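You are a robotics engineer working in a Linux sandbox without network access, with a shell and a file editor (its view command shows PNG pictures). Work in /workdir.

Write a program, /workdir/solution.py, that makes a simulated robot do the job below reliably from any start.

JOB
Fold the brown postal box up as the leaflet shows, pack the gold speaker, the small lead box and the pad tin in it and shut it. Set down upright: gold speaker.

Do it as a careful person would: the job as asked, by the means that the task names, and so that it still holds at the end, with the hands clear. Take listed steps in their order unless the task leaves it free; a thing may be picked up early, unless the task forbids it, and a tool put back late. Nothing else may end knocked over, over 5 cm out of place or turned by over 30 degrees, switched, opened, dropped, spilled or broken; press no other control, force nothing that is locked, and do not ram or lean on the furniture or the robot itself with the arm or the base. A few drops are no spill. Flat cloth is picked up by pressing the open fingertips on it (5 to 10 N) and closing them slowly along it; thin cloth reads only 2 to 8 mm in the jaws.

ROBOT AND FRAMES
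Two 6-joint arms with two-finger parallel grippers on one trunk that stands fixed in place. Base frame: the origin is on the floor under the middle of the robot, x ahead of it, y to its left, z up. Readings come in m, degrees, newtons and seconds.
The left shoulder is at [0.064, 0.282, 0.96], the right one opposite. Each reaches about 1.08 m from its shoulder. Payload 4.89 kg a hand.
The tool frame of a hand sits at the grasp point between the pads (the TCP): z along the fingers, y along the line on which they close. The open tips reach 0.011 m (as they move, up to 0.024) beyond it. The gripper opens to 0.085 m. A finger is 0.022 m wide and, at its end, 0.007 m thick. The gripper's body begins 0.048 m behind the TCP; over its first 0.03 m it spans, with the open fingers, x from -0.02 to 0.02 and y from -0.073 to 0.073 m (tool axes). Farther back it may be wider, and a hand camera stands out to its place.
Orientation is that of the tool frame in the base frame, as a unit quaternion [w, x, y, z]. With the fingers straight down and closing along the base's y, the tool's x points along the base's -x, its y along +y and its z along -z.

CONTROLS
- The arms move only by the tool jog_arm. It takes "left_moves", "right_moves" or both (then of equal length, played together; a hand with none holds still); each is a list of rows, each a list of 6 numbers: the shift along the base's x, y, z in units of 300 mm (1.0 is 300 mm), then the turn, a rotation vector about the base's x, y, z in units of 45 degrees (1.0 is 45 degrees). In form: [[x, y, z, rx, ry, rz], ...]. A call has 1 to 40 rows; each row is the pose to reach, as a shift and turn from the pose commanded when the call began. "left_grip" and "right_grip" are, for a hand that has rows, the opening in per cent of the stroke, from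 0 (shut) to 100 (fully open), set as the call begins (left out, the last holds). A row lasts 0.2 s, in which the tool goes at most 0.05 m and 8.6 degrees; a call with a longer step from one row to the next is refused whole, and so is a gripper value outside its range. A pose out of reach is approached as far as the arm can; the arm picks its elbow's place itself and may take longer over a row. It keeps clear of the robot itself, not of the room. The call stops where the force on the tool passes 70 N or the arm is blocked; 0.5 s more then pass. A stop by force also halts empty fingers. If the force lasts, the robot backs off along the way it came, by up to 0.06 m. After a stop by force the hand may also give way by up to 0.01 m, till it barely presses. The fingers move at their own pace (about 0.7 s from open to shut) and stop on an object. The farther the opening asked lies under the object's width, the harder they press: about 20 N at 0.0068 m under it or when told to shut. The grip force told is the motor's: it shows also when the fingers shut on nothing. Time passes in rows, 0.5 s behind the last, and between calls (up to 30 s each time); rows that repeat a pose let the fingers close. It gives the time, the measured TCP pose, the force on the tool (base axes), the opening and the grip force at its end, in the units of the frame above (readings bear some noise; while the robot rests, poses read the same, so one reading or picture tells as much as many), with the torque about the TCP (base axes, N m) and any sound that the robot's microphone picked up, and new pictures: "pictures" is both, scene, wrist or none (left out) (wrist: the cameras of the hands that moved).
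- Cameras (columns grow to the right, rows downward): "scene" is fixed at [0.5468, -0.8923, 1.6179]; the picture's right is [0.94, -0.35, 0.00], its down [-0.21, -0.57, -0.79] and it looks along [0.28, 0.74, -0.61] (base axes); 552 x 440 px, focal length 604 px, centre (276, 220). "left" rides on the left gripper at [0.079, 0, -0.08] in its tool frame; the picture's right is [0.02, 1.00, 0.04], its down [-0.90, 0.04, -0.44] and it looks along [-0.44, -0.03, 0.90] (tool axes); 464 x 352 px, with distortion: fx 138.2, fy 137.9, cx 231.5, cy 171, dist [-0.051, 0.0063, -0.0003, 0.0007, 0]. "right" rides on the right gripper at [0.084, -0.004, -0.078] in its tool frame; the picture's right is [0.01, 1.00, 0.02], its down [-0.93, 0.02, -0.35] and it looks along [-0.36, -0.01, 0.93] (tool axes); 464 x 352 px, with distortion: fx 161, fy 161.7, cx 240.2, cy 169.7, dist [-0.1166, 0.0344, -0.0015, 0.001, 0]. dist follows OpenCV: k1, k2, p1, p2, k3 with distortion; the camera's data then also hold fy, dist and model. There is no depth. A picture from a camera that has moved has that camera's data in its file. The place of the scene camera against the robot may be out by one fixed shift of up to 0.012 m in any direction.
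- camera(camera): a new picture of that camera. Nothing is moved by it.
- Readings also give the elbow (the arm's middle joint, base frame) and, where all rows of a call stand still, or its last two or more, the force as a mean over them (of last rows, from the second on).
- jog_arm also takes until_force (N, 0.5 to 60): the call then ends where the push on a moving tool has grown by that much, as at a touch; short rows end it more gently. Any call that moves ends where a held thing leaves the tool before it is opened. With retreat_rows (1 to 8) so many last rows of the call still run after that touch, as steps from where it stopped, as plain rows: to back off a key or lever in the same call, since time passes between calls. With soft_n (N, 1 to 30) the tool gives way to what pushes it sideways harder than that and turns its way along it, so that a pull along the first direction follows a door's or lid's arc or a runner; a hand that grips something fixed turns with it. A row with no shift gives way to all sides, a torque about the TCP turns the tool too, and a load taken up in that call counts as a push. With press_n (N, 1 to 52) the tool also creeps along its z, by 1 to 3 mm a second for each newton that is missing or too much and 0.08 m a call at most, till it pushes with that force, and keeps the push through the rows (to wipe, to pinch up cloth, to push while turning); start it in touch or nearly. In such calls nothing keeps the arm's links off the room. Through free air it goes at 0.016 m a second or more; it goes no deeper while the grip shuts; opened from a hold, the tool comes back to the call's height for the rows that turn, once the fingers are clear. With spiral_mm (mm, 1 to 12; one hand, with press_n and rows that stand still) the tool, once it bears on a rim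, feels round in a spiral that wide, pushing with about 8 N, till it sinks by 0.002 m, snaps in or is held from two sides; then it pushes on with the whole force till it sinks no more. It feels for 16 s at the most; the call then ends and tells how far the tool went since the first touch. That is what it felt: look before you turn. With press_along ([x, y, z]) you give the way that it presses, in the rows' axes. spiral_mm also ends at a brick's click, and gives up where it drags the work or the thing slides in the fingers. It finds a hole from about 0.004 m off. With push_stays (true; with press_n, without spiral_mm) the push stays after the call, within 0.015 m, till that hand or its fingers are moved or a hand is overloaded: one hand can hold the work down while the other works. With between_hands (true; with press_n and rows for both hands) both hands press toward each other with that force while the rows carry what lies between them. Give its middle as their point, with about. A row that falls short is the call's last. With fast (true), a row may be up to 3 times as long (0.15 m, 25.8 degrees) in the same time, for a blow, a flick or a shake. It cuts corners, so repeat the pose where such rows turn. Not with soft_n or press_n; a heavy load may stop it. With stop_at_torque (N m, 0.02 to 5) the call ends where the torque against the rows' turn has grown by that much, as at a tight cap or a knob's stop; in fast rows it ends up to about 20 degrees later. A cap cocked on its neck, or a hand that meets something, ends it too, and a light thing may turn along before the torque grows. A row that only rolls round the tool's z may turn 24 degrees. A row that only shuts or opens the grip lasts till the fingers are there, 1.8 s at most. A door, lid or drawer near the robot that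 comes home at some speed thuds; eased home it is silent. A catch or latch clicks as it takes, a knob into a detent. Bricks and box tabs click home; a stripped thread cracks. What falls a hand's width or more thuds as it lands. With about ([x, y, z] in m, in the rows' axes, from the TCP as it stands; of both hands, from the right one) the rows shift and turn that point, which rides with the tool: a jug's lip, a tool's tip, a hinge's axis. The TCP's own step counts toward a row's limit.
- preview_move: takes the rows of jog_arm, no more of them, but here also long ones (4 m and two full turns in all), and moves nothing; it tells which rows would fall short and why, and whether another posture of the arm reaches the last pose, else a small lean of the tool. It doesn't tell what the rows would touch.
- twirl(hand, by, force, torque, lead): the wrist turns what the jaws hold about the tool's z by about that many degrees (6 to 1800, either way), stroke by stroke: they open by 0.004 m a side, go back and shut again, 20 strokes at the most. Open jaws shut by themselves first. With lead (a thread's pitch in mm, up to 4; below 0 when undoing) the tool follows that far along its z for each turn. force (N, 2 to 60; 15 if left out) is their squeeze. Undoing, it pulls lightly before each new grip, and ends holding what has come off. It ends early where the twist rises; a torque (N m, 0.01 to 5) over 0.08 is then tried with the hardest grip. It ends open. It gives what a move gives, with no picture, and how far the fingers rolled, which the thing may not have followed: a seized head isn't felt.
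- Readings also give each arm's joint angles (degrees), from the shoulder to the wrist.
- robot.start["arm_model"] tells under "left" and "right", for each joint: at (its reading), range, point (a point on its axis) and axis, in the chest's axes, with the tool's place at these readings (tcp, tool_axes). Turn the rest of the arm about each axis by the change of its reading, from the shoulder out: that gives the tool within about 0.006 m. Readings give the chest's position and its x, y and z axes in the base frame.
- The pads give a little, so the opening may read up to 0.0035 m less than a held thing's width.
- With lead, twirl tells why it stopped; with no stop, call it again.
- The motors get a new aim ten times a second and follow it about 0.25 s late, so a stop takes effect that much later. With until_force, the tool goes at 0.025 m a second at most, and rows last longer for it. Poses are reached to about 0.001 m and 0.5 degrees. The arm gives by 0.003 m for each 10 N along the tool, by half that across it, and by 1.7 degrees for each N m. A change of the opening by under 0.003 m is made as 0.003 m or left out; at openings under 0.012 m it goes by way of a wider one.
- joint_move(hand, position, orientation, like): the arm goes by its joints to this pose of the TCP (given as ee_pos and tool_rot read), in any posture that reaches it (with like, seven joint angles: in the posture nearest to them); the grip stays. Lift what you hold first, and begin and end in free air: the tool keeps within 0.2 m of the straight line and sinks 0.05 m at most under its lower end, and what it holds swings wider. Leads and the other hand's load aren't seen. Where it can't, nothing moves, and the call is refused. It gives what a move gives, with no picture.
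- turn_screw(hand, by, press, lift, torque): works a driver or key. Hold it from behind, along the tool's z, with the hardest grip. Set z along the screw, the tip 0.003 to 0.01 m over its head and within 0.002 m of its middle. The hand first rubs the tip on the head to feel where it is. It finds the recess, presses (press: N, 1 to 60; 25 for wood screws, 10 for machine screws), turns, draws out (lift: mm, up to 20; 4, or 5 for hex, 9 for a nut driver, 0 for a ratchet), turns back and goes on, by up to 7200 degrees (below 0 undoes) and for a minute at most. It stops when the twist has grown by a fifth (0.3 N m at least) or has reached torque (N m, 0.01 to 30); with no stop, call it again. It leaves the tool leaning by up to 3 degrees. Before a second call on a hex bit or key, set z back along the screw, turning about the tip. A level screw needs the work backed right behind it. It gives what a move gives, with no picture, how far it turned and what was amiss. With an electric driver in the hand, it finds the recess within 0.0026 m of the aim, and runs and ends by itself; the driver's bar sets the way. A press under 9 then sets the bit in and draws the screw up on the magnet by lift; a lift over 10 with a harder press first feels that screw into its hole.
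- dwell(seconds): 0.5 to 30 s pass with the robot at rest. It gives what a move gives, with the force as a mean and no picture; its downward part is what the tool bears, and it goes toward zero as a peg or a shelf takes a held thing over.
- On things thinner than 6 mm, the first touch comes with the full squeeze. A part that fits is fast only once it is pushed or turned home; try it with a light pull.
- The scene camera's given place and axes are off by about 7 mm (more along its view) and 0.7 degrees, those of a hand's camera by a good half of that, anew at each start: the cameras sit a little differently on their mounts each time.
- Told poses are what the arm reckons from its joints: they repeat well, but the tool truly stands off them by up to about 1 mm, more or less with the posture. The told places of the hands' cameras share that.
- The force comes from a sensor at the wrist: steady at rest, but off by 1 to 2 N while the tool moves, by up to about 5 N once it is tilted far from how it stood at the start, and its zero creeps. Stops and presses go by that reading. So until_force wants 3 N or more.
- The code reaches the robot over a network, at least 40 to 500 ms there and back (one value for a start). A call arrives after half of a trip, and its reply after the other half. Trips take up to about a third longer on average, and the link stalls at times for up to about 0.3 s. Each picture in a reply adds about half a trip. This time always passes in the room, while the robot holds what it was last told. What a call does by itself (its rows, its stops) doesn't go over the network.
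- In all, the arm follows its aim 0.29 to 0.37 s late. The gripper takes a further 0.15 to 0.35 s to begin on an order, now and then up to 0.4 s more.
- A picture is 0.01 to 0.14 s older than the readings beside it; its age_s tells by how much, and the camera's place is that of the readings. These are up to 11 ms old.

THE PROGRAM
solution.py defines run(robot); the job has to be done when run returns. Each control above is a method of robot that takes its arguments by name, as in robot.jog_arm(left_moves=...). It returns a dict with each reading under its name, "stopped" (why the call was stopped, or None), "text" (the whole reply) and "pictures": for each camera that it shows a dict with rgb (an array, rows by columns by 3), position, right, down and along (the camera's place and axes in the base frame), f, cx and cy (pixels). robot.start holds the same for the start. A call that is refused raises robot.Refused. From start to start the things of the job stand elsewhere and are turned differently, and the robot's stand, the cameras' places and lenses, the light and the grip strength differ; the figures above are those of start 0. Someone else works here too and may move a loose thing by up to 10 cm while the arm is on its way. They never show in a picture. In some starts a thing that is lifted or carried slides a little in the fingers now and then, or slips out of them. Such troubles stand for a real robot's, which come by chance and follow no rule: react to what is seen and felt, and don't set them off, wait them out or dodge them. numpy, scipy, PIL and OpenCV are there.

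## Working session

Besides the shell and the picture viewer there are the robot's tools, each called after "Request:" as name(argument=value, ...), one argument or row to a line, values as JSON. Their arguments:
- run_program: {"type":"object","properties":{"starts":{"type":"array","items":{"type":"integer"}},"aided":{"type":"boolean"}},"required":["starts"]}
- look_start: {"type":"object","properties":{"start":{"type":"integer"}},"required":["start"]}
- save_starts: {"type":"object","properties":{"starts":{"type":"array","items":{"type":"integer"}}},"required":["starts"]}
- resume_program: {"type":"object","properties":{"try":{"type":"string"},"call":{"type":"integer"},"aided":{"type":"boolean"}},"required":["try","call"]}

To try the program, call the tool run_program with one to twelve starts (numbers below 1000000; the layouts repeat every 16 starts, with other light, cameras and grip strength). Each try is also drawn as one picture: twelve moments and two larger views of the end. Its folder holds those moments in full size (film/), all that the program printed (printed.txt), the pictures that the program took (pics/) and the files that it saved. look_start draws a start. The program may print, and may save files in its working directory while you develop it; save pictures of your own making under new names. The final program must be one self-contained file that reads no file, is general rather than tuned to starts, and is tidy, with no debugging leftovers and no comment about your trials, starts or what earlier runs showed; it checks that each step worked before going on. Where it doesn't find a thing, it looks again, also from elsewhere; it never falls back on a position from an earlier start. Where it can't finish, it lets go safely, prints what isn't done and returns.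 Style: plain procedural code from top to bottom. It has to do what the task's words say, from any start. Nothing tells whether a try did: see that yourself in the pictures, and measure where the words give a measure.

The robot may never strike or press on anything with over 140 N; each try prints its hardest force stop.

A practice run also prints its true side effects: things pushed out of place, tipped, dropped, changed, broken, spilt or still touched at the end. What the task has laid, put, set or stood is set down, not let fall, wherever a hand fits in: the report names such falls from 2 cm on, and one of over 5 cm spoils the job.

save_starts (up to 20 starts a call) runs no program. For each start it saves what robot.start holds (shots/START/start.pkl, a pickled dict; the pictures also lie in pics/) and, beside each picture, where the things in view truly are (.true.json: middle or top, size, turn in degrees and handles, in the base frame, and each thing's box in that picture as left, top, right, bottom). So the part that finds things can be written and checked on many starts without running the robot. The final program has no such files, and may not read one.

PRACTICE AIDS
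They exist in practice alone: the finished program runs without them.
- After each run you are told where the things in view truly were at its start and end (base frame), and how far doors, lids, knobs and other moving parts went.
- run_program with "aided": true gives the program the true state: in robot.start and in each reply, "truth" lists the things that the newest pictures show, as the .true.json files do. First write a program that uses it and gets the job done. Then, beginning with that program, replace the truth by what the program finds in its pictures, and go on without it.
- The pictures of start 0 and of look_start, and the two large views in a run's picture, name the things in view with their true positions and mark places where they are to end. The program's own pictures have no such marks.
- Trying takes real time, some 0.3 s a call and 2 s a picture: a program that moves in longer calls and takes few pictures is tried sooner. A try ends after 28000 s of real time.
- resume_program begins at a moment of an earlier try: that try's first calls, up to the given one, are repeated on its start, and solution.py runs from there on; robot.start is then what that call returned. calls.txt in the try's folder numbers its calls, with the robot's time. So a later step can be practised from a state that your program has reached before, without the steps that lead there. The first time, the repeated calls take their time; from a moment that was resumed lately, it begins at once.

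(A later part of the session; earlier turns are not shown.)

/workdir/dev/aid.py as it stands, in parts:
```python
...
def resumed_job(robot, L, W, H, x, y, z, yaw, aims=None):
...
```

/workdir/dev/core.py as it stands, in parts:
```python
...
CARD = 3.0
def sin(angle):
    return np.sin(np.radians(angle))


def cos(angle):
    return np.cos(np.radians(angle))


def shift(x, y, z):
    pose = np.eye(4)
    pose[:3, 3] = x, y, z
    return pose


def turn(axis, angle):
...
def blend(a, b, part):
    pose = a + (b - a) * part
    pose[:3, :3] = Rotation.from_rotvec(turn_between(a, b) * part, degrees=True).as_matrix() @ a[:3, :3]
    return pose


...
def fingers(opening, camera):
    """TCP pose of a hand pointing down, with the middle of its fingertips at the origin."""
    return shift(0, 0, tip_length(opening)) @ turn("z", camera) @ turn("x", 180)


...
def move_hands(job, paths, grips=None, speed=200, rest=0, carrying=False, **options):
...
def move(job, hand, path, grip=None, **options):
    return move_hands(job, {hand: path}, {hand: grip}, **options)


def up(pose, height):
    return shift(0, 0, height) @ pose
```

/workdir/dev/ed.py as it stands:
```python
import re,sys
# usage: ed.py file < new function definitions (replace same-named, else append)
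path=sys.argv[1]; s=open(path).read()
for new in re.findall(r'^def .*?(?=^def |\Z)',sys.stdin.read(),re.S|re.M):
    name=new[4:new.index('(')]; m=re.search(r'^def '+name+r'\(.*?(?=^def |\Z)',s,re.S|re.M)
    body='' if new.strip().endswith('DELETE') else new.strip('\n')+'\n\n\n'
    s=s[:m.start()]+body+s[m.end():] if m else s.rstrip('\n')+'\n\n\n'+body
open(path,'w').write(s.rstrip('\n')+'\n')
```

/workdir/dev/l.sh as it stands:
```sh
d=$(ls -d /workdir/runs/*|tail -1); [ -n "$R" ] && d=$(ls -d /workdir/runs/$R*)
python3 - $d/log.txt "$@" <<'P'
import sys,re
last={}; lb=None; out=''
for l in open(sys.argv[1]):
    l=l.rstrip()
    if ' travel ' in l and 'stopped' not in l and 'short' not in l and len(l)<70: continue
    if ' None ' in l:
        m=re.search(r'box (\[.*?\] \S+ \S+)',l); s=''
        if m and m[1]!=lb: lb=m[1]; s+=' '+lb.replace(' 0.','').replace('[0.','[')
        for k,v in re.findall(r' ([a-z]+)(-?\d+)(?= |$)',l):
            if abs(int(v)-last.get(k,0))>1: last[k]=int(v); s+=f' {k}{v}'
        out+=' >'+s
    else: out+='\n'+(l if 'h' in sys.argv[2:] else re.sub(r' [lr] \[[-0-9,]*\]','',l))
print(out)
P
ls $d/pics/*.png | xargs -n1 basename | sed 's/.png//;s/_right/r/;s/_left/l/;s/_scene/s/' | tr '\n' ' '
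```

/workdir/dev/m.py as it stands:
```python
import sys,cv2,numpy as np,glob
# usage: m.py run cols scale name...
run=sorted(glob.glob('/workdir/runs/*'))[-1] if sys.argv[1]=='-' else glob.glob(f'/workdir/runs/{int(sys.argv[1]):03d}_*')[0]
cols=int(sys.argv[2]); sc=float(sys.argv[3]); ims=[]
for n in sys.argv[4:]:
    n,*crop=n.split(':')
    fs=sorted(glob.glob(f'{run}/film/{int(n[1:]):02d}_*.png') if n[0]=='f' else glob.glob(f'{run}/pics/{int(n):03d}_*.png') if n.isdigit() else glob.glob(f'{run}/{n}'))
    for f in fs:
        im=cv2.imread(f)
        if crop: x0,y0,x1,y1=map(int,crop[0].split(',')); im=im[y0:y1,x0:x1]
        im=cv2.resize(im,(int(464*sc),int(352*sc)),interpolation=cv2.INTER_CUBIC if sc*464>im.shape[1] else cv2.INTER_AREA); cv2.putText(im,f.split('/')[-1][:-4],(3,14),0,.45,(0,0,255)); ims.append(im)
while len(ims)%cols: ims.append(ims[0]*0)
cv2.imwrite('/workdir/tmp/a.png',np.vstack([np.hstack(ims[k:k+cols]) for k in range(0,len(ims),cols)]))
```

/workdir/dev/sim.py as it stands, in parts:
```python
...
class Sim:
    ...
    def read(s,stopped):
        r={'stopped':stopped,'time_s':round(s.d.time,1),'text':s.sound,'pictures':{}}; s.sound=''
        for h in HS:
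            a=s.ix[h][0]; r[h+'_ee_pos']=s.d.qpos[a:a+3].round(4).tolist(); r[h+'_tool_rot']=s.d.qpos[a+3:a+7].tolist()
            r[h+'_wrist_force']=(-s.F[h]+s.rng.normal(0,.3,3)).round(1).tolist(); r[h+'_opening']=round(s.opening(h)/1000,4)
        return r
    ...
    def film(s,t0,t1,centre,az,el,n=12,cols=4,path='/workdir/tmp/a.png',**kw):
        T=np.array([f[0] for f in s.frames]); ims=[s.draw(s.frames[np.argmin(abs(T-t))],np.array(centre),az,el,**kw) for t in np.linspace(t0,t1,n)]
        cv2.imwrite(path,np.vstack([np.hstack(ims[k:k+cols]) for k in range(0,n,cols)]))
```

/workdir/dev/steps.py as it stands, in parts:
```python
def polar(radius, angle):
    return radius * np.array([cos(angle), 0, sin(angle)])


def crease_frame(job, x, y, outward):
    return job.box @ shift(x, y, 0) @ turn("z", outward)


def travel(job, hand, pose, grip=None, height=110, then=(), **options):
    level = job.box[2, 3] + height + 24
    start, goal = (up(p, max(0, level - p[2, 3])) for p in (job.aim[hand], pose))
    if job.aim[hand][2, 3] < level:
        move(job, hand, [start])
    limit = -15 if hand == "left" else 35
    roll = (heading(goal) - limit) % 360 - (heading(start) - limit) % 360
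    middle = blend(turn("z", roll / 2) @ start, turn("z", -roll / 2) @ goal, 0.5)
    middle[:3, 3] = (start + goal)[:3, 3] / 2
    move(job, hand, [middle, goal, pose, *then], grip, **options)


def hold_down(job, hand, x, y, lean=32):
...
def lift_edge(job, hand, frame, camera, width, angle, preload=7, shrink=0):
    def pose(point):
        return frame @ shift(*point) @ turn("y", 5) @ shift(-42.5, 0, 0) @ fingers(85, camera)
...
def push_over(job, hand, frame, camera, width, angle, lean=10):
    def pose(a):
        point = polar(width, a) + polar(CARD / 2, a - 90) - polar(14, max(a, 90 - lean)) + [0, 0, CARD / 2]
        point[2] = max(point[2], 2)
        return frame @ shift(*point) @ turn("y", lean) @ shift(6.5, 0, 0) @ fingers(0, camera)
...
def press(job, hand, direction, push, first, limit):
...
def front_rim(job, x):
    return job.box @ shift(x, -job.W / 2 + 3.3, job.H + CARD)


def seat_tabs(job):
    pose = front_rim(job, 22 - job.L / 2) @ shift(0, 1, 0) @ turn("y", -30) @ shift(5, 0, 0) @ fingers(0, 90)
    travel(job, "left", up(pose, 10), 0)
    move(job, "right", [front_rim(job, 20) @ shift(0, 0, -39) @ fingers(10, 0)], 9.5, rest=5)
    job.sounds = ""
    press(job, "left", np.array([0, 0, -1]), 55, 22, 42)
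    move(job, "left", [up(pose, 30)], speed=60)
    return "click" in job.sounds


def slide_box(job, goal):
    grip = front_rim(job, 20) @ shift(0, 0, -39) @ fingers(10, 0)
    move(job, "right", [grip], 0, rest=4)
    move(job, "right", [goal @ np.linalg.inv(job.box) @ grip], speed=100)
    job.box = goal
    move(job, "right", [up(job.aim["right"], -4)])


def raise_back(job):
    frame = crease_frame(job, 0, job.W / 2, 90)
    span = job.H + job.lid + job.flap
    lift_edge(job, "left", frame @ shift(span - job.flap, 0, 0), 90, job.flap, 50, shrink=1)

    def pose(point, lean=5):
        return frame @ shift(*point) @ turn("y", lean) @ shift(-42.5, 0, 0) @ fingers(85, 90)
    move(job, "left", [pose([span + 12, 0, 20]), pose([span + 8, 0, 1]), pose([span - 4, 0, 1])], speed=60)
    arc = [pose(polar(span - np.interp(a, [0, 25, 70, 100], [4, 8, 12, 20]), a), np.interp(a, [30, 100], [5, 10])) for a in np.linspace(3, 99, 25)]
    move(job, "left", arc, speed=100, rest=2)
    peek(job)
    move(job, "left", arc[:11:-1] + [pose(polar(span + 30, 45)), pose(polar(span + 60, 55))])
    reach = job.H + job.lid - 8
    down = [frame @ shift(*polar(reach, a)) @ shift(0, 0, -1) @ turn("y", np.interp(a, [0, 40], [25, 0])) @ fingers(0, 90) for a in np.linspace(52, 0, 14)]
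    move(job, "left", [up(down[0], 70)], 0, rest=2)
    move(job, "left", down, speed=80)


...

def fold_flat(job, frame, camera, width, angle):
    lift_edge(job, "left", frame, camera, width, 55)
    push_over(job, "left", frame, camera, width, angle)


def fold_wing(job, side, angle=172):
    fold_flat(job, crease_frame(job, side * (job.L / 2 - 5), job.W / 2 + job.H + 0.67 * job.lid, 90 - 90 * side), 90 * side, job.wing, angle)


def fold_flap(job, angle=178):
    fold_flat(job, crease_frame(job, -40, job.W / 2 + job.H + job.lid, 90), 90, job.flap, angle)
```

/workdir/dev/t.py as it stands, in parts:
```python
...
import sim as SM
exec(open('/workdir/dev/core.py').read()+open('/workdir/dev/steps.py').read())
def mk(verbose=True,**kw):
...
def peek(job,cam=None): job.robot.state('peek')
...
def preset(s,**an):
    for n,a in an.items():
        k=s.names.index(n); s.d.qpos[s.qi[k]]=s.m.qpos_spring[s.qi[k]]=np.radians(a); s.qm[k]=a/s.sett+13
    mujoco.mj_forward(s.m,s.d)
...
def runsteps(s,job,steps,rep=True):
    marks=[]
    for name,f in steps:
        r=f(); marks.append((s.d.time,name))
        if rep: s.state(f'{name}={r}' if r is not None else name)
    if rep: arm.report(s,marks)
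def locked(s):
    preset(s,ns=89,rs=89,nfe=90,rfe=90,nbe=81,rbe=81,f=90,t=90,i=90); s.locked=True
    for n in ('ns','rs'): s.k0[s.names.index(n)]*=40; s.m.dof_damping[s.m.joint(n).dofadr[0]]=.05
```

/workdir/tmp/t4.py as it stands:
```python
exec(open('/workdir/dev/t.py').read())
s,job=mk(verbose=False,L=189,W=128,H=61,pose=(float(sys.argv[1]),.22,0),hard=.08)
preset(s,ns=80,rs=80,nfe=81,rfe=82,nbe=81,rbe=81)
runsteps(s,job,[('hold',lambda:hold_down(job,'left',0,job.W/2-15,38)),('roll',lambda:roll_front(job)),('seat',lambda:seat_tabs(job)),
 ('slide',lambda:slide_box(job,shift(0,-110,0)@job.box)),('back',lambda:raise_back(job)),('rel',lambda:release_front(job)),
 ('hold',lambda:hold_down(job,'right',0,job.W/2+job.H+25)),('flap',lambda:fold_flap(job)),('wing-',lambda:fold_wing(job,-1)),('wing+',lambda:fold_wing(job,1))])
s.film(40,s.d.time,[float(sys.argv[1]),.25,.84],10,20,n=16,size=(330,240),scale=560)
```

```bash
cd /workdir && python3 - <<'E'
p='/workdir/dev/steps.py'; t=open(p).read()
t=t.replace('blend(turn("z", roll / 2) @ start, turn("z", -roll / 2) @ goal, 0.5)\n    middle[:3, 3] = (start + goal)[:3, 3] / 2\n','blend(start @ turn("z", -roll / 2), goal @ turn("z", roll / 2), 0.5)\n')
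t=t.replace('pose([span - 4, 0, 1])], speed=60)','pose([span - 16, 0, 1])], speed=60)')
t=t.replace('np.interp(a, [0, 25, 70, 100], [4, 8, 12, 20]), a), np.interp(a, [30, 100], [5, 10]))','np.interp(a, [0, 25], [16, 22]), a), np.interp(a, [10, 100], [5, 35]))')
t=t.replace('@ shift(0, 1, 0) @ turn("y", -30) @ shift(5, 0, 0) @ fingers(0, 90)','@ shift(0, 1, 0) @ turn("z", -35) @ turn("y", -32) @ shift(5, 0, 0) @ fingers(0, 90)')
t=t.replace('def fold_flat(job, frame, camera, width, angle):','def fold_flat(job, frame, camera, width, angle, lean=10):').replace('camera, width, angle)\n\n\ndef fold_side','camera, width, angle, lean)\n\n\ndef fold_side')
t=t.replace('push_over(job, "left", frame, camera, width, angle)\n','push_over(job, "left", frame, camera, width, angle, lean)\n')
t=t.replace('job.wing, angle)','job.wing, angle, 18)').replace('job.flap, angle)','job.flap, angle, 22)')
open(p,'w').write(t)
E
python3 tmp/t4.py .745 | sed 's/f90 t90 i90//;s/ns89 nfe90//;s/rs89 rfe90//;s/[fit]~[nr]fe//g'
```

```text
hold 4.9 [0, 0, 0] 0.0 0 ns80 nfe81 nbe81 rs80 rfe82 rbe81 | F [2, 3, 28] [0, 0, 0] 
roll=True 38.8 [0, 0, 0] 0.0 0   nbe81  rbe81 | F [0, 1, 28] [0, 0, 18]     i~rightfol i~rightk  
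seat=False 49.0 [0, 0, 0] -0.0 0   nbe81  rbe81 | F [0, 0, 0] [0, 0, 0]      
slide 52.3 [0, -110, 0] 0.0 0   nbe81  rbe81 | F [0, 0, 0] [0, 0, 10]      
peek 70.3 [0, -110, 0] 0.0 0  l19 fl20  nbe81  rbe81 | F [0, 0, 0] [0, -1, 6] b~nbe b~rbe      
back 78.8 [0, -110, 1] 0.0 1  b-2 fl20  nbe81  rbe81 | F [0, -1, 14] [0, -1, 5]      
rel 80.7 [0, -107, 29] 0.0 14  l13 fl20  nbe81  rbe81 | F [0, -1, 14] [0, 0, 0]    
hold 88.7 [-4, -101, 42] -0.8 27  b15 l12 fl20  nbe80  rbe80 | F [0, 1, 14] [0, -2, 27] b~nbe b~rbe     ns~rightcam  
flap 106.3 [-3, -100, 44] -0.7 29  b17 l12 fl100  nbe81  rbe81 | F [0, 0, 0] [0, 0, 27] b~nbe b~rbe   ns~rightcam  
wing- 124.4 [-3, -99, 45] -0.9 31  b19 l12 fl100  nbe82 nw96  rbe82 | F [0, 0, 0] [0, 0, 27] b~nbe b~rbe   ns~rightcam  
wing+ 141.3 [-3, -98, 46] -0.7 32  b20 l12 fl100  nbe83 nw96  rbe83 rw95 | F [0, 0, 0] [0, 0, 27] b~nbe b~rbe   ns~rightcam  
hold         gap 360 knuckle~knuckle@0.2 | l el89-106 j6:15 j5:53 x0.50-0.79 z14 | r el102-102 j6:10 j5:90 x0.54-0.56 z160
roll         gap 30 knuckle~knuckle@36.8 | l el91-91 j6:15 j5:53 x0.50-0.79 z14 | r el17-100 j6:161 j5:53 x0.39-0.89 z54
seat         gap 13 knuckle~w3@42.7 | l el89-117 j6:116 j5:53 x0.39-0.79 z54 | r el19-20 j6:149 j5:90 x0.45-0.89 z89
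slide        gap 31 knuckle~w3@49.2 | l el117-117 j6:116 j5:75 x0.40-0.70 z126 | r el19-50 j6:155 j5:90 x0.46-0.89 z89
back         gap 1 knuckle~w3@69.6 | l el77-116 j6:116 j5:55 x0.40-0.79 z38 | r el50-50 j6:155 j5:90 x0.60-0.89 z89
rel          gap 193 knuckle~knuckle@80.4 | l el91-91 j6:16 j5:66 x0.51-0.79 z38 | r el50-52 j6:156 j5:77 x0.60-0.89 z89
hold         gap 37 knuckle~knuckle@88.4 | l el91-91 j6:16 j5:66 x0.51-0.79 z38 | r el38-50 j6:156 j5:63 x0.42-0.89 z24
flap         gap 17 knuckle~knuckle@96.6 | l el87-99 j6:21 j5:66 x0.48-0.79 z43 | r el39-39 j6:34 j5:63 x0.42-0.79 z24
wing-        gap 26 knuckle~knuckle@114.9 | l el94-129 j6:93 j5:69 x0.34-0.75 z49 | r el39-39 j6:34 j5:63 x0.42-0.79 z24
wing+        gap 26 knuckle~knuckle@131.8 | l ERR173 el2-124 j6:93 j5:89 x0.38-1.02 z-45 | r el39-39 j6:34 j5:63 x0.42-0.79 z24
```

View /workdir/tmp/a.png

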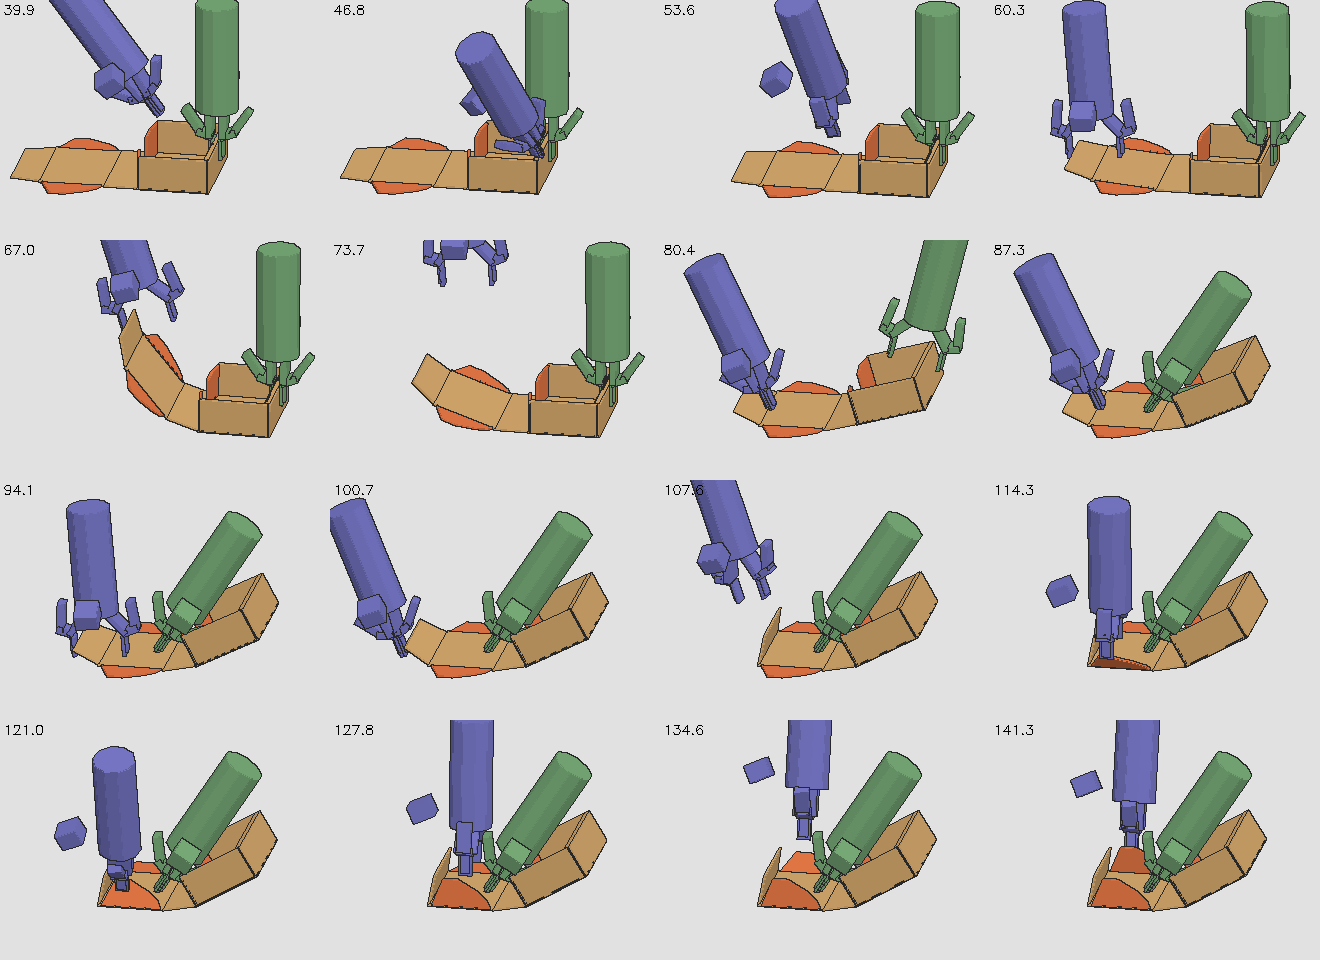

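```bash
cd /workdir && python3 dev/ed.py dev/steps.py <<'E'
def raise_back(job):
    frame = crease_frame(job, -45, job.W / 2, 90)
    span = job.H + job.lid
    lift_edge(job, "left", frame @ shift(span, 0, 0), 90, job.flap, 60, shrink=1)

    def pose(radius, angle, gap=3):
        lean = np.interp(angle, [45, 100], [45, 15])
        return frame @ shift(*polar(radius, angle)) @ shift(0, 0, CARD / 2) @ turn("y", lean) @ shift(0, 0, job.flap - 22) @ fingers(gap, 90)
    move(job, "left", [up(pose(span + 45, 0, 40), 50)], 40)
    move(job, "left", [pose(span + 45, 0, 40), pose(span, 0, 40)], speed=70)
    move(job, "left", [pose(span, 0)], 0, rest=6)
    press(job, "left", frame[:3, 0], 5, 4, 14)
    radius = span + (job.aim["left"] - pose(span, 0))[:3, 3] @ frame[:3, 0]
    arc = [pose(radius, a) for a in np.linspace(0, 97, 20)]
    move(job, "left", arc, speed=100, rest=2)
    peek(job, "right")
    move(job, "left", arc[::-1] + [up(pose(span, 0), -2)], speed=100)

def tipping_path(job, angle):
    hinge = job.box @ shift(0, job.W / 2, 0)
    rim = np.linalg.inv(hinge) @ front_rim(job, 20)
    return [hinge @ turn("x", -a) @ rim @ turn("x", a * 1.3) @ shift(0, 0, -np.interp(a, [0, 30], [25, 15])) @ fingers(60, 0) for a in np.linspace(0, angle, 10)]

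def release_front(job):
    path = tipping_path(job, 60)
    move(job, "right", [job.aim["right"]], 60, rest=4)
    move(job, "right", path, speed=70)

def take_front(job):
    path = tipping_path(job, 60)[::-1]
    travel(job, "right", path[0], 60, height=190)
    move(job, "right", path + [front_rim(job, 20) @ shift(0, 0, -39) @ fingers(10, 0)], speed=70)
    move(job, "right", [job.aim["right"]], 13, rest=5)

def push_over(job, hand, frame, camera, width, angle, lean=10, tilt=0, stay=False):
    def pose(a):
        point = polar(width, a) + polar(CARD / 2, a - 90) - polar(14, max(a, 90 - lean)) + [0, 0, CARD / 2]
        point[2] = max(point[2], 2) + 11 * abs(sin(tilt))
        return frame @ shift(*point) @ turn("y", lean) @ turn("x", tilt) @ shift(6.5, 0, 0) @ fingers(0, camera)
    start = frame @ shift(6, 0, 0) @ np.linalg.inv(frame) @ pose(12)
    travel(job, hand, up(start, 45), 0, height=60 if stay else 0, rest=4)
    move(job, hand, [start] + [pose(a) for a in np.linspace(15, angle, 16)], speed=100, rest=4)
    if not stay:
        move(job, hand, [pose(a) for a in np.linspace(angle, 60, 7)[1:]])

def fold_flat(job, frame, camera, width, angle, lean=10, tilt=0):
    lift_edge(job, "left", frame, camera, width, 55)
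    push_over(job, "left", frame, camera, width, angle, lean, tilt)

def fold_wing(job, side, angle=175):
    fold_flat(job, crease_frame(job, side * (job.L / 2 - 5), job.W / 2 + job.H + 0.67 * job.lid, 90 - 90 * side), 90 * side, job.wing, angle, 6, -14 * side)

def fold_flap(job, angle=183):
    push_over(job, "left", crease_frame(job, -45, job.W / 2 + job.H + job.lid, 90), 90, job.flap, angle, 30, stay=True)

def release_lid(job):
    pose = job.aim["left"]
    move(job, "left", [up(shift(*-d * job.box[:3, 1]) @ pose, h) for d, h in ((0, 40), (5, 80), (5, 120), (-10, 170), (-60, 200))], speed=70)

def lid_pose(job, back, lid):
    frame = crease_frame(job, 0, job.W / 2, 90)
    point = polar(job.H, back) + polar(job.lid - 25, back + lid) + polar(CARD / 2, back + lid - 90) + [0, 0, CARD / 2]
    lean = np.interp(back + lid, [40, 100, 150], [68, 50, 25])
    return frame @ shift(*point) @ turn("y", lean) @ shift(np.interp(back + lid + lean, [170, 190], [11, -11]), 0, 0) @ fingers(0, 180)

def shut_lid(job):
    def guard(y, z):
        return job.box @ shift(0, y - job.W / 2, job.H + z) @ turn("x", 55) @ shift(0, -11, 0) @ fingers(85, 270)
    travel(job, "right", guard(-20, -6), 85, then=[guard(-3, -6)])
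    start = lid_pose(job, 22, 0)
    travel(job, "left", shift(*70 * job.box[:3, 1]) @ start, 0, height=200, then=[start])
    move(job, "left", [lid_pose(job, min(a, 90), max(0, a - 90)) for a in np.linspace(25, 125, 15)], speed=100)
    peek(job, "right")
    move(job, "left", [lid_pose(job, 90, a) for a in (42, 48, 54)], speed=50)
    peek(job, "right")
    move(job, "right", [guard(-15, 0), guard(-10, 36), guard(24, 36)], speed=60)
    peek(job, "right")
    move_hands(job, {"left": [lid_pose(job, 90, a) for a in (60, 66, 72)], "right": [guard(22, 28), guard(18, 22), guard(15, 18)]}, speed=40)
    peek(job, "right")
    move(job, "right", [guard(-60, 60)])
    peek(job, "right")
    move(job, "left", [lid_pose(job, 90, a) for a in (78, 84, 90)], speed=40)
    peek(job, "right")
    press(job, "left", np.array([0, 0, -1]), 10, 4, 8)
    peek(job, "right")
    move(job, "left", [up(job.aim["left"], 100)], speed=50)
    peek(job, "right")
E
cat > tmp/t4.py <<'E'
exec(open('/workdir/dev/t.py').read())
s,job=mk(verbose=False,L=189,W=128,H=61,pose=(float(sys.argv[1]),.11,0),hard=.08)
locked(s)
travel(job,'right',front_rim(job, 20) @ shift(0, 0, -39) @ fingers(10, 0),30)
runsteps(s,job,[('slide',lambda:slide_box(job,job.box)),('back',lambda:raise_back(job)),('rel',lambda:release_front(job)),
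 ('hold',lambda:hold_down(job,'right',0,job.W/2+job.H+25,25)),('open',lambda:move(job,'left',[job.aim['left']],40,rest=4) and move(job,'left',[shift(0,45,20)@job.aim['left']])),('wing-',lambda:fold_wing(job,-1)),('wing+',lambda:fold_wing(job,1)),('flap',lambda:fold_flap(job)),
 ('take',lambda:take_front(job)),('rel',lambda:release_lid(job)),('shut',lambda:shut_lid(job))])
s.film(14,40,[float(sys.argv[1]),.25,.84],10,20,n=12,size=(330,240),scale=560,path='/workdir/tmp/b.png')
s.film(s.d.time-52,s.d.time-2,[float(sys.argv[1]),.2,.84],10,20,n=20,size=(330,220),scale=560)
E
python3 tmp/t4.py .745 | sed 's/f90 t90 i90//;s/ns89 nfe90//;s/rs89 rfe90//;s/[fit]~[nr]fe//g'
```

```text
slide 7.8 [0, 0, 0] 0.0 0   nbe81  rbe81 | F [0, 0, 0] [0, 0, 10]    
peek 26.4 [-1, 1, 3] 0.3 2 f91 t90 i90 b83 l18 fl-28  nbe89  rbe89 | F [0, 3, -4] [0, -2, 6] b~nbe b~rbe      
back 30.9 [0, 1, 0] -0.0 0  fl45  nbe81  rbe81 | F [0, 0, 3] [0, 1, 4] b~nbe b~rbe      
rel 36.3 [0, 39, 58] 0.0 65 f91 t90 i90 b65 fl45 ns89 nfe91 nbe88 rs89 rfe91 rbe88 | F [0, 3, 2] [0, -8, 23] b~nbe b~rbe     i~rights   t~rights
hold 43.8 [-2, 28, 67] -0.5 53  b38 l15 fl45  nbe86  rbe86 | F [0, -1, 2] [0, -2, 26] b~nbe b~rbe   f~rightfol f~rights     t~rightbase t~rightfol
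open=True 45.8 [-2, 28, 67] -0.5 53  b38 l15 fl26  nbe86  rbe86 | F [0, 0, 0] [0, -2, 26] b~nbe b~rbe   t~rightbase
wing- 64.3 [-2, 28, 67] -0.6 53  b38 l15 fl26  nbe86 nw96  rbe86 | F [0, 0, 0] [0, 0, 26] b~nbe b~rbe   t~rightbase
wing+ 81.2 [-2, 28, 67] -0.5 53  b38 l15 fl26  nbe86 nw96  rbe86 rw96 | F [0, 0, 0] [0, 0, 26] b~nbe b~rbe   t~rightbase
flap 90.3 [-2, 28, 67] -0.4 53  b38 l15 fl179  nbe86 nw96  rbe86 rw96 | F [-1, 0, 16] [0, 0, 26] b~nbe b~rbe   t~rightbase
take 102.5 [-2, 0, 12] -0.5 6 f89 t90 i90 b2 l4 fl179 ns89 nfe89 nbe81 nw96 rs89 rfe89 rbe81 rw96 | F [0, -2, 16] [-1, 7, -2] b~nbe b~rbe     i~rights   t~rights
rel 106.4 [-2, -3, 12] -0.0 7 f89 t90 i90 b20 l20 fl100  nbe82 nw96  rbe82 rw96 | F [0, 0, 0] [0, 0, -1] b~nbe b~rbe     i~rights  
peek 119.1 [0, -62, 0] -11.1 0 f91 t90 i90 b57 l51 fl100  nbe88 nw96  rbe88 rw96 | F [0, 0, 1] [0, -4, 21] b~nbe b~rbe   f~rights   i~rights   t~rightfol t~rights
peek 120.4 [0, -62, 0] -11.1 0 f91 t90 i90 b63 l60 fl100  nbe101 nw97  rbe102 rw97 | F [-1, 3, 7] [0, -4, 20] b~nbe b~rbe   f~rights   nw~nbe rw~rbe   t~rightfol t~rights
peek 122.5 [-2, -71, 0] -10.2 0  b62 l54 fl119  nbe88 nw96  rbe88 rw96 | F [-1, 8, 10] [2, -5, -5] b~nbe b~rbe fl~rightfol   f~rights   nw~nbe rw~rbe   t~rightfol t~rights
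peek 124.0 [0, -75, 0] -9.2 0  b69 l60 fl135 ns91 nfe90 nbe150 nw96 rs91 rfe90 rbe151 rw96 | F [-8, 18, 39] [0, -2, -3] b~nbe b~rbe fl~rightfol fl~rights nfe~floor nw~nbe rfe~floor rw~rbe  
peek 124.9 [2, -78, 0] -8.6 0  b68 l61 fl100 ns91 nfe90 nbe139 nw100 rs91 rfe90 rbe140 rw100 | F [-2, 10, 39] [0, 0, 0] fl~rightfol nfe~floor nw~nbe rfe~floor rw~rbe
peek 126.4 [2, -79, 0] -8.6 0  b69 l63 fl100 ns91 nfe90 nbe134 nw108 rs91 rfe90 rbe134 rw108 | F [-2, 16, 100] [0, 0, 0] nfe~floor nw~nbe rfe~floor rw~rbe
peek 127.3 [2, -79, 0] -8.6 0  b61 l107 fl100 ns91 nfe90 nbe114 nw174 rs91 rfe90 rbe110 rw175 | F [-3, 4, 13] [0, 0, 0] l~nbe l~rbe nbe~floor nfe~floor nw~nbe rbe~floor rfe~floor rw~rbe
peek 129.8 [-2, -162, 0] -4.0 0  b41 l58 fl100  nbe86 nw97  rbe86 rw97 | F [0, 0, 0] [0, 0, 0] b~nbe b~rbe nw~nbe rw~rbe  
shut 129.8 [-2, -162, 0] -4.0 0  b41 l58 fl100  nbe86 nw97  rbe86 rw97 | F [0, 0, 0] [0, 0, 0] 
slide        gap 207 knuckle~w2@4.8 | l el106-106 j6:2 j5:90 x0.54-0.56 z160 | r el46-102 j6:155 j5:90 x0.54-0.89 z89
back         gap 46 knuckle~w2@25.7 | l el85-106 j6:37 j5:49 x0.46-0.75 z29 | r el50-50 j6:155 j5:90 x0.60-0.89 z89
rel          gap 202 knuckle~knuckle@36.0 | l el95-95 j6:33 j5:50 x0.46-0.74 z29 | r el37-50 j6:155 j5:74 x0.60-0.89 z89
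hold         gap 95 foll~knuckle@43.5 | l el95-95 j6:33 j5:50 x0.46-0.74 z29 | r el28-37 j6:143 j5:69 x0.40-0.88 z33
open         gap 95 foll~knuckle@44.0 | l el93-95 j6:37 j5:50 x0.46-0.74 z29 | r el31-31 j6:34 j5:69 x0.40-0.79 z33
wing-        gap 17 knuckle~knuckle@54.6 | l el90-123 j6:101 j5:51 x0.37-0.75 z54 | r el31-31 j6:34 j5:69 x0.40-0.79 z33
wing+        gap 16 knuckle~knuckle@71.5 | l el43-116 j6:100 j5:75 x0.55-0.97 z54 | r el31-31 j6:34 j5:69 x0.40-0.79 z33
flap         gap 25 knuckle~knuckle@89.2 | l el53-100 j6:97 j5:61 x0.47-0.94 z31 | r el31-31 j6:34 j5:69 x0.40-0.79 z33
take         gap 33 knuckle~knuckle@90.5 | l el100-100 j6:17 j5:61 x0.47-0.74 z31 | r el16-50 j6:155 j5:69 x0.47-0.89 z73
rel          gap 192 knuckle~knuckle@102.7 | l el89-99 j6:23 j5:61 x0.48-0.75 z44 | r el50-50 j6:155 j5:90 x0.60-0.89 z93
shut         gap 21 finger~finger@123.7 | l el71-89 j6:99 j5:30 x0.49-0.81 z56 | r el46-86 j6:155 j5:35 x0.49-0.89 z3
```

```bash
cd /workdir && python3 dev/ed.py dev/steps.py <<'E'
def tipping_path(job): DELETE

def guard_pose(job, y, z):
    return job.box @ shift(-15, y, z) @ turn("x", 65) @ shift(0, 11, 0) @ fingers(70, 90)

def rim_pose(job, tipped):
    back, _, height = polar(job.W - 8, 180 - tipped) + polar(job.H + CARD, 90 - tipped)
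    return guard_pose(job, job.W / 2 + back + 25 * sin(65), height - 25 * cos(65))

def hold_rim(job, tipped=0):
    travel(job, "right", up(rim_pose(job, tipped), 12), 70)
    move(job, "right", [up(rim_pose(job, a), 4) for a in np.linspace(tipped, 0, 1 + tipped // 6)], speed=70, rest=2)
    return press(job, "right", np.array([0, 0, -1]), 20, 12, 24)

def release_front(job):
    move(job, "right", [rim_pose(job, a) for a in np.linspace(0, 55, 10)] + [up(rim_pose(job, 55), 50)], speed=70)

def take_front(job): DELETE

def lid_pose(job, back, lid):
    frame = crease_frame(job, 15, job.W / 2, 90)
    point = polar(job.H, back) + polar(job.lid - 25, back + lid) + polar(CARD / 2, back + lid - 90) + [0, 0, CARD / 2]
    lean = np.interp(back + lid, [40, 100, 150], [68, 55, 40])
    return frame @ shift(*point) @ turn("y", lean) @ shift(np.interp(back + lid + lean, [170, 190], [11, -11]), 0, 0) @ fingers(0, 180)

def shut_lid(job):
    def guard(y, z):
        return guard_pose(job, y - job.W / 2, job.H + z)
    start = lid_pose(job, 22, 0)
    travel(job, "left", shift(*70 * job.box[:3, 1]) @ start, 0, height=200, then=[start])
    move(job, "left", [lid_pose(job, min(a, 90), max(0, a - 90)) for a in np.linspace(25, 125, 15)], speed=100)
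    peek(job, "right")
    move(job, "right", [guard(25, 12), guard(-15, 14), guard(-15, 26)], speed=80)
    move(job, "left", [lid_pose(job, 90, a) for a in (42, 48, 54)], speed=50)
    peek(job, "right")
    move(job, "right", [guard(20, 26)], speed=60)
    peek(job, "right")
    move_hands(job, {"left": [lid_pose(job, 90, a) for a in (60, 66, 72)], "right": [guard(18, 18), guard(15, 11), guard(11, 8)]}, speed=40)
    peek(job, "right")
    move(job, "right", [guard(-60, 40)])
    peek(job, "right")
    move(job, "left", [lid_pose(job, 90, a) for a in (78, 84, 90)], speed=40)
    peek(job, "right")
    press(job, "left", np.array([0, 0, -1]), 10, 4, 8)
    peek(job, "right")
    move(job, "left", [up(job.aim["left"], 100)], speed=50)
    peek(job, "right")

def hold_lid(job):
    release_front(job)
    hold_down(job, "right", 0, job.W / 2 + job.H + 25, 25)
    move(job, "left", [job.aim["left"]], 40, rest=4)
    move(job, "left", [job.aim["left"] @ shift(0, 0, -45)])
E
cat > tmp/t4.py <<'E'
exec(open('/workdir/dev/t.py').read())
s,job=mk(verbose=False,L=189,W=128,H=61,pose=(float(sys.argv[1]),.11,0),hard=.08)
locked(s); e=float(sys.argv[2]); preset(s,nbe=e,rbe=e)
runsteps(s,job,[('rim',lambda:hold_rim(job)),('back',lambda:raise_back(job)),('hold',lambda:hold_lid(job)),('wing-',lambda:fold_wing(job,-1)),('wing+',lambda:fold_wing(job,1)),('flap',lambda:fold_flap(job)),
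 ('take',lambda:hold_rim(job,55)),('rel',lambda:release_lid(job)),('shut',lambda:shut_lid(job))])
s.film(14,50,[float(sys.argv[1]),.25,.84],10,20,n=12,size=(330,240),scale=560,path='/workdir/tmp/b.png')
s.film(s.d.time-45,s.d.time-2,[float(sys.argv[1]),.2,.84],10,20,n=20,size=(330,220),scale=560)
E
cat > tmp/f.sed <<'E'
s/f[89][019] t90 i90//;s/[nr]s[89][0189] [nr]fe[89][019]//g;s/[fit]~[nr]fe//g;s/  */ /g
E
python3 tmp/t4.py .745 89 | sed -f tmp/f.sed
```

```text
rim=True 5.7 [0, 0, 1] 0.0 1 f90 t91 i90 nbe89 rbe89 | F [0, 0, 0] [0, 3, 29] 
peek 24.3 [0, -2, 2] 0.1 2 f89 t91 i90 b91 l6 fl-24 nbe91 rbe91 | F [0, 2, 3] [0, 4, 22] b~nbe b~rbe 
back 28.8 [0, -2, 1] 0.0 1 b2 l-6 fl46 nbe89 rbe89 | F [0, -2, 6] [0, 8, 22] b~nbe b~rbe t~rightfol
hold 41.2 [0, 15, 43] -0.0 42 b42 fl25 nbe89 rbe89 | F [0, 0, 0] [0, -1, 26] f~rightfol t~rightfol
wing- 59.7 [0, 15, 43] -0.2 42 b42 fl25 nbe89 nw96 rbe89 | F [0, 0, 0] [0, 0, 26] 
wing+ 76.6 [0, 15, 43] -0.0 42 b42 fl25 nbe89 nw96 rbe89 rw96 | F [0, 0, 0] [0, 0, 26] 
flap 85.7 [0, 15, 43] 0.0 42 b42 fl179 nbe89 nw96 rbe89 rw96 | F [0, -2, 16] [0, 0, 26] 
take=True 95.1 [0, -1, 0] 0.0 0 f90 t91 i90 fl179 nbe89 nw96 rbe89 rw96 | F [0, 0, 16] [0, 4, 27] f~rights 
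rel 99.0 [0, -2, 0] 0.0 0 f90 t91 i90 b42 fl100 nbe89 nw96 rbe89 rw96 | F [0, 0, 0] [0, 3, 26] 
peek 106.9 [0, -2, 2] 0.0 2 f90 t91 i90 b91 l31 fl100 nbe91 nw96 rbe91 rw96 | F [0, 1, 2] [0, 2, 23] b~nbe b~rbe 
peek 109.9 [0, -29, 0] -1.8 0 b91 l40 fl100 nbe90 nw96 rbe90 rw96 | F [0, 1, 2] [0, 0, 0] b~nbe b~rbe 
peek 110.8 [-1, -34, 0] -1.9 0 b91 l34 fl140 nbe92 nw96 rbe92 rw96 | F [-1, 5, 17] [1, -3, -14] b~nbe b~rbe 
peek 112.3 [-1, -36, 0] -1.7 0 b91 l50 fl149 nbe92 nw96 rbe92 rw96 | F [-1, -3, 34] [1, 4, -19] b~nbe b~rbe 
peek 113.0 [-1, -38, 0] -1.2 0 b85 l63 fl34 nbe89 nw96 rbe89 rw96 | F [0, 4, 13] [-1, -4, -3] b~nbe b~rbe 
peek 114.5 [-1, -37, 7] -1.2 7 b89 l92 fl-37 nbe89 nw94 rbe89 rw94 | F [0, -2, 19] [0, -6, -2] b~nbe b~rbe i~fl l~nbe l~rbe nw~nbe rw~rbe t~fl 
peek 116.3 [0, -30, 0] -0.4 0 b89 l87 fl26 nbe89 nw96 rbe89 rw96 | F [1, -5, 29] [0, 0, 0] b~nbe b~rbe l~nbe l~rbe nw~nbe rw~rbe t~fl 
peek 118.8 [-13, -132, 0] -11.3 0 b45 l49 fl100 nbe89 nw96 rbe89 rw96 | F [0, 0, 0] [0, 0, 0] b~nbe b~rbe f~fl nw~nbe rw~rbe t~fl 
shut 118.8 [-13, -132, 0] -11.3 0 b45 l49 fl100 nbe89 nw96 rbe89 rw96 | F [0, 0, 0] [0, 0, 0] 
rim gap 242 knuckle~cam@2.4 | l el106-106 j6:2 j5:90 x0.54-0.56 z160 | r el81-102 j6:115 j5:27 x0.47-0.80 z67
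back gap 112 finger~cam@23.6 | l el85-106 j6:37 j5:49 x0.46-0.75 z29 | r el81-81 j6:115 j5:27 x0.47-0.80 z67
hold gap 95 foll~knuckle@38.9 | l el93-95 j6:36 j5:50 x0.46-0.74 z29 | r el28-81 j6:129 j5:27 x0.40-0.80 z33
wing- gap 17 knuckle~knuckle@50.0 | l el91-123 j6:101 j5:51 x0.37-0.75 z54 | r el32-32 j6:34 j5:69 x0.40-0.79 z33
wing+ gap 17 knuckle~knuckle@66.9 | l el43-116 j6:100 j5:75 x0.55-0.97 z54 | r el32-32 j6:34 j5:69 x0.40-0.79 z33
flap gap 25 knuckle~knuckle@84.6 | l el53-100 j6:97 j5:61 x0.47-0.94 z31 | r el32-32 j6:34 j5:69 x0.40-0.79 z33
take gap 33 knuckle~knuckle@85.9 | l el100-100 j6:17 j5:61 x0.47-0.74 z31 | r el27-81 j6:129 j5:27 x0.47-0.80 z67
rel gap 220 knuckle~finger@95.3 | l el89-99 j6:23 j5:61 x0.48-0.75 z44 | r el81-81 j6:115 j5:27 x0.47-0.80 z67
shut gap 23 finger~finger@112.0 | l el68-89 j6:95 j5:30 x0.50-0.83 z56 | r el81-89 j6:115 j5:25 x0.47-0.80 z67
```

```bash
cd /workdir && sed -i 's/^s.film(s.d.time-45.*/s.film(104,110.5,[float(sys.argv[1]),.1,.84],0,0,n=12,size=(330,240),scale=900)/' tmp/t4.py && python3 tmp/t4.py .745 89 >/dev/null && echo ok
```

```text
ok
```

View /workdir/tmp/a.png

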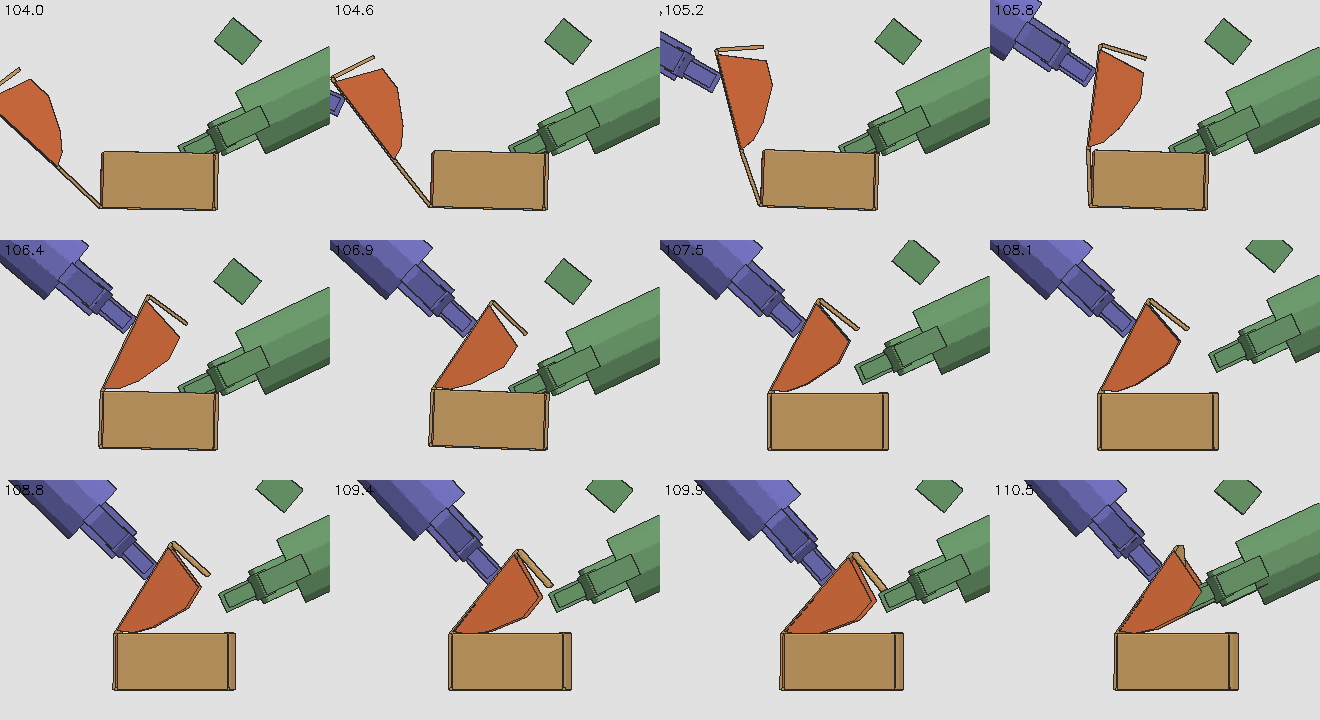

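```bash
cd /workdir && tail -2 runs/027_start13/calls.txt && cat > dev/e3.py <<'E'
def run(robot):
    job=resumed_job(robot,209,139,61,465,124.7,734,0.7)
    move(job,'right',[up(job.aim['right'],80)],40)
    travel(job,'left',job.box@shift(0,250,120)@fingers(85,180),85)
    hold_rim(job); raise_back(job); peek(job,'right'); hold_lid(job); peek(job)
    fold_wing(job,-1); peek(job); fold_wing(job,1,182); peek(job); fold_flap(job); peek(job); hold_rim(job,55); peek(job,'right'); release_lid(job); peek(job,'right')
E
cat dev/core.py dev/steps.py dev/aid.py dev/e3.py > solution.py
```

```text
103 221.4 s jog_arm
104 221.7 s camera
```

Request:
resume_program(
  try="027_start13",
  call=103,
  aided=true,
)

```text
start 13: the program ran to its end; ended at 375 s after 71 calls; force stops 0; side effects: post box roll is still touched; picture: runs/028_start13/film.png
truly, at the start (base frame, m): brown postal box middle [0.471, 0.124, 0.735], turned 1.0 degrees; gold speaker middle [0.519, -0.324, 0.762], turned 175.0 degrees; brown postal box inside top [0.471, 0.126, 0.737], turned 1.0 degrees; small lead box middle [0.567, -0.264, 0.752], turned 167.0 degrees; pad tin middle [0.578, -0.16, 0.749], turned 141.0 degrees; spray bottle middle [0.705, -0.524, 0.869], turned -171.0 degrees; order tray middle [0.559, -0.258, 0.739], turned 168.0 degrees; brown postal box right side middle [0.607, 0.126, 0.735], turned to -0.0 degrees (shut 90.0, open 0.0); brown postal box right front ear middle [0.608, 0.028, 0.735], turned to -0.0 degrees (shut 90.0, open 0.0); brown postal box front wall middle [0.473, 0.024, 0.735], turned to -0.0 degrees (shut 90.0, open 0.0); brown postal box right back ear middle [0.605, 0.222, 0.735], turned to 0.0 degrees (shut 90.0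, open 0.0); brown postal box back wall middle [0.47, 0.225, 0.735], turned to -0.0 degrees (shut 90.0, open 0.0); brown postal box wall top middle [0.473, -0.01, 0.735], turned to 0.0 degrees (shut 90.0, open 0.0); brown postal box inner wall middle [0.474, -0.043, 0.735], turned to 0.0 degrees (shut 90.0, open 0.0); brown postal box left side middle [0.336, 0.122, 0.735], turned to -0.0 degrees (shut 90.0, open 0.0); brown postal box right lid wing middle [0.591, 0.325, 0.735], turned to 0.0 degrees (shut 90.0, open 0.0)
truly, at the end (base frame, m): brown postal box middle [0.464, 0.114, 0.735], turned 1.0 degrees; gold speaker middle [0.519, -0.324, 0.762], turned 175.0 degrees; brown postal box inside top [0.464, 0.116, 0.737], turned 1.0 degrees; small lead box middle [0.567, -0.264, 0.752], turned 167.0 degrees; pad tin middle [0.578, -0.16, 0.749], turned 141.0 degrees; brown postal box wall top middle [0.465, 0.048, 0.797], turned to 83.8 degrees (shut 90.0, open 0.0); brown postal box inner wall middle [0.465, 0.052, 0.767], turned to 95.5 degrees (shut 90.0, open 0.0); brown postal box front wall middle [0.465, 0.044, 0.766], turned to 89.6 degrees (shut 90.0, open 0.0); brown postal box left side middle [0.358, 0.113, 0.766], turned to 88.9 degrees (shut 90.0, open 0.0); brown postal box left back ear middle [0.387, 0.184, 0.766], turned to 81.3 degrees (shut 90.0, open 0.0); brown postal box right side middle [0.569, 0.116, 0.766], turned to 88.9 degrees (shut 90.0, open 0.0); brown postal box right back ear middle [0.539, 0.186, 0.766], turned to 81.7 degrees (shut 90.0, open 0.0); brown postal box back wall middle [0.463, 0.215, 0.735], turned to -0.0 degrees (shut 90.0, open 0.0); brown postal box lid middle [0.461, 0.31, 0.735], turned to 0.0 degrees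 (shut 90.0, open 0.0); brown postal box lid flap middle [0.46, 0.4, 0.736], turned to 1.1 degrees (shut 90.0, open 0.0); brown postal box left lid wing middle [0.339, 0.311, 0.735], turned to 0.1 degrees (shut 90.0, open 0.0)
truly, parts that move: brown postal box right side turns from 90 (shut) to 0 (open) degrees: -0 at the start, -0 to 89 on the way, 88.9 at the end; brown postal box right front ear turns from 90 (shut) to 0 (open) degrees: -0 at the start, -0 to -0 on the way, -0 at the end; brown postal box front wall turns from 90 (shut) to 0 (open) degrees: -0 at the start, -0 to 90.5 on the way, 89.6 at the end; brown postal box right back ear turns from 90 (shut) to 0 (open) degrees: 0 at the start, 0 to 81.9 on the way, 81.7 at the end; brown postal box back wall turns from 90 (shut) to 0 (open) degrees: -0 at the start, -0.3 to 0.2 on the way, -0 at the end; brown postal box wall top turns from 90 (shut) to 0 (open) degrees: 0 at the start, 0 to 84.1 on the way, 83.8 at the end; brown postal box inner wall turns from 90 (shut) to 0 (open) degrees: 0 at the start, 0 to 122 on the way, 95.5 at the end; brown postal box left side turns from 90 (shut) to 0 (open) degrees: -0 at the start, -0 to 89 on the way, 88.9 at the end
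```

```bash
cd /workdir && bash dev/l.sh
```

```text
1 run 222.9 R o40.5
5 hold_rim 234.6 R [-3,-2,-4]
6 press 236.3 R [-2,-1,13] e[0,0,6]
9 lift_edge 240.8 L
10 press 242.6 L [0,6,2] e[-1,2,0]
11 lift_edge 246.0 L
12 lift_edge 247.4 L
13 raise_back 249.3 L [-1,-1,-2] o39.5
14 raise_back 251.7 L
15 raise_back 254.2 L o0.0
16 press 255.6 L
17 press 257.0 L
18 press 258.5 L
19 press 259.9 L [-1,-2,-1]
20 press 261.3 L
21 raise_back 268.6 L > [465,116,735] 1.0 0 t84 i96 f90 nfe90 ns89 nbe81 rs89 rbe82
23 raise_back 275.9 L >
25 release_front 281.7 R [-3,-2,-4]
27 press 287.8 R [-4,-6,14] e[-1,1,9]
28 press 289.2 R [-7,-8,25] e[-1,1,15]
29 hold_down 290.2 R [2,3,22] e[2,3,15]
30 hold_lid 292.7 L o40.0
31 hold_lid 293.9 L > [465,117,735] 1.0 0
34 travel 299.7 L e[-1,0,14] o85.3 left hand out of reach, approached as far as the arm can: row 17 (row 17: the arm would meet the robot's body; short by 0.014 m and 0.0 degrees)
35 lift_edge 301.0 L e[-2,0,20] left hand out of reach, approached as far as the arm can: row 2 (row 2: the arm would meet the robot's body; short by 0.005 m and 0.0 degrees)
36 press 302.6 L e[-2,0,20]
37 press 304.1 L e[-1,0,20]
38 press 305.6 L e[-2,0,20]
39 press 307.0 L e[-2,0,20]
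40 press 308.5 L e[-1,0,19]
41 lift_edge 311.9 L e[-1,0,19]
42 lift_edge 313.5 L e[-2,0,20]
43 travel 315.2 L e[37,-4,5] o0.0 left hand out of reach, approached as far as the arm can: row 1 (row 1: the arm would meet the robot's body; short by 0.014 m and 4.0 degrees)
44 push_over 316.3 L e[-54,-5,42] left hand out of reach, approached as far as the arm can: row 1 (row 1: the arm would meet the robot's body; short by 0.012 m and 0.0 degrees)
45 push_over 317.7 L e[-5,-4,41] left hand out of reach, approached as far as the arm can: row 3 (row 3: the arm would meet the robot's body; short by 0.009 m and 0.0 degrees) >
49 lift_edge 323.9 L e[-5,-4,41]
50 press 325.5 L e[-5,-5,41]
51 press 327.0 L e[-5,-5,41]
52 press 328.4 L e[-5,-5,41]
53 press 329.9 L e[-5,-4,41]
54 lift_edge 333.4 L e[-5,-4,41]
55 lift_edge 335.0 L e[-5,-4,41]
57 push_over 342.7 L e[-5,-4,41]
58 push_over 344.7 L e[-5,-5,41] > [465,116,735] 1.0 0
62 push_over 355.8 L e[-5,-4,41] >
66 hold_rim 366.3 R [-3,-2,-4]
67 press 367.9 R [-3,-2,5] e[-1,0,4]
68 press 369.4 R [-2,-1,21] e[-1,0,8] > [464,114,735] 1.0 0
70 release_lid 374.1 L e[-6,-4,41] >
160r 162r 171l 187l 201l 206l 212r 214r 
```

```bash
cd /workdir && python3 dev/m.py 28 2 1.2 160 f1 f6 f11 && echo ok
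```

```text
ok
```

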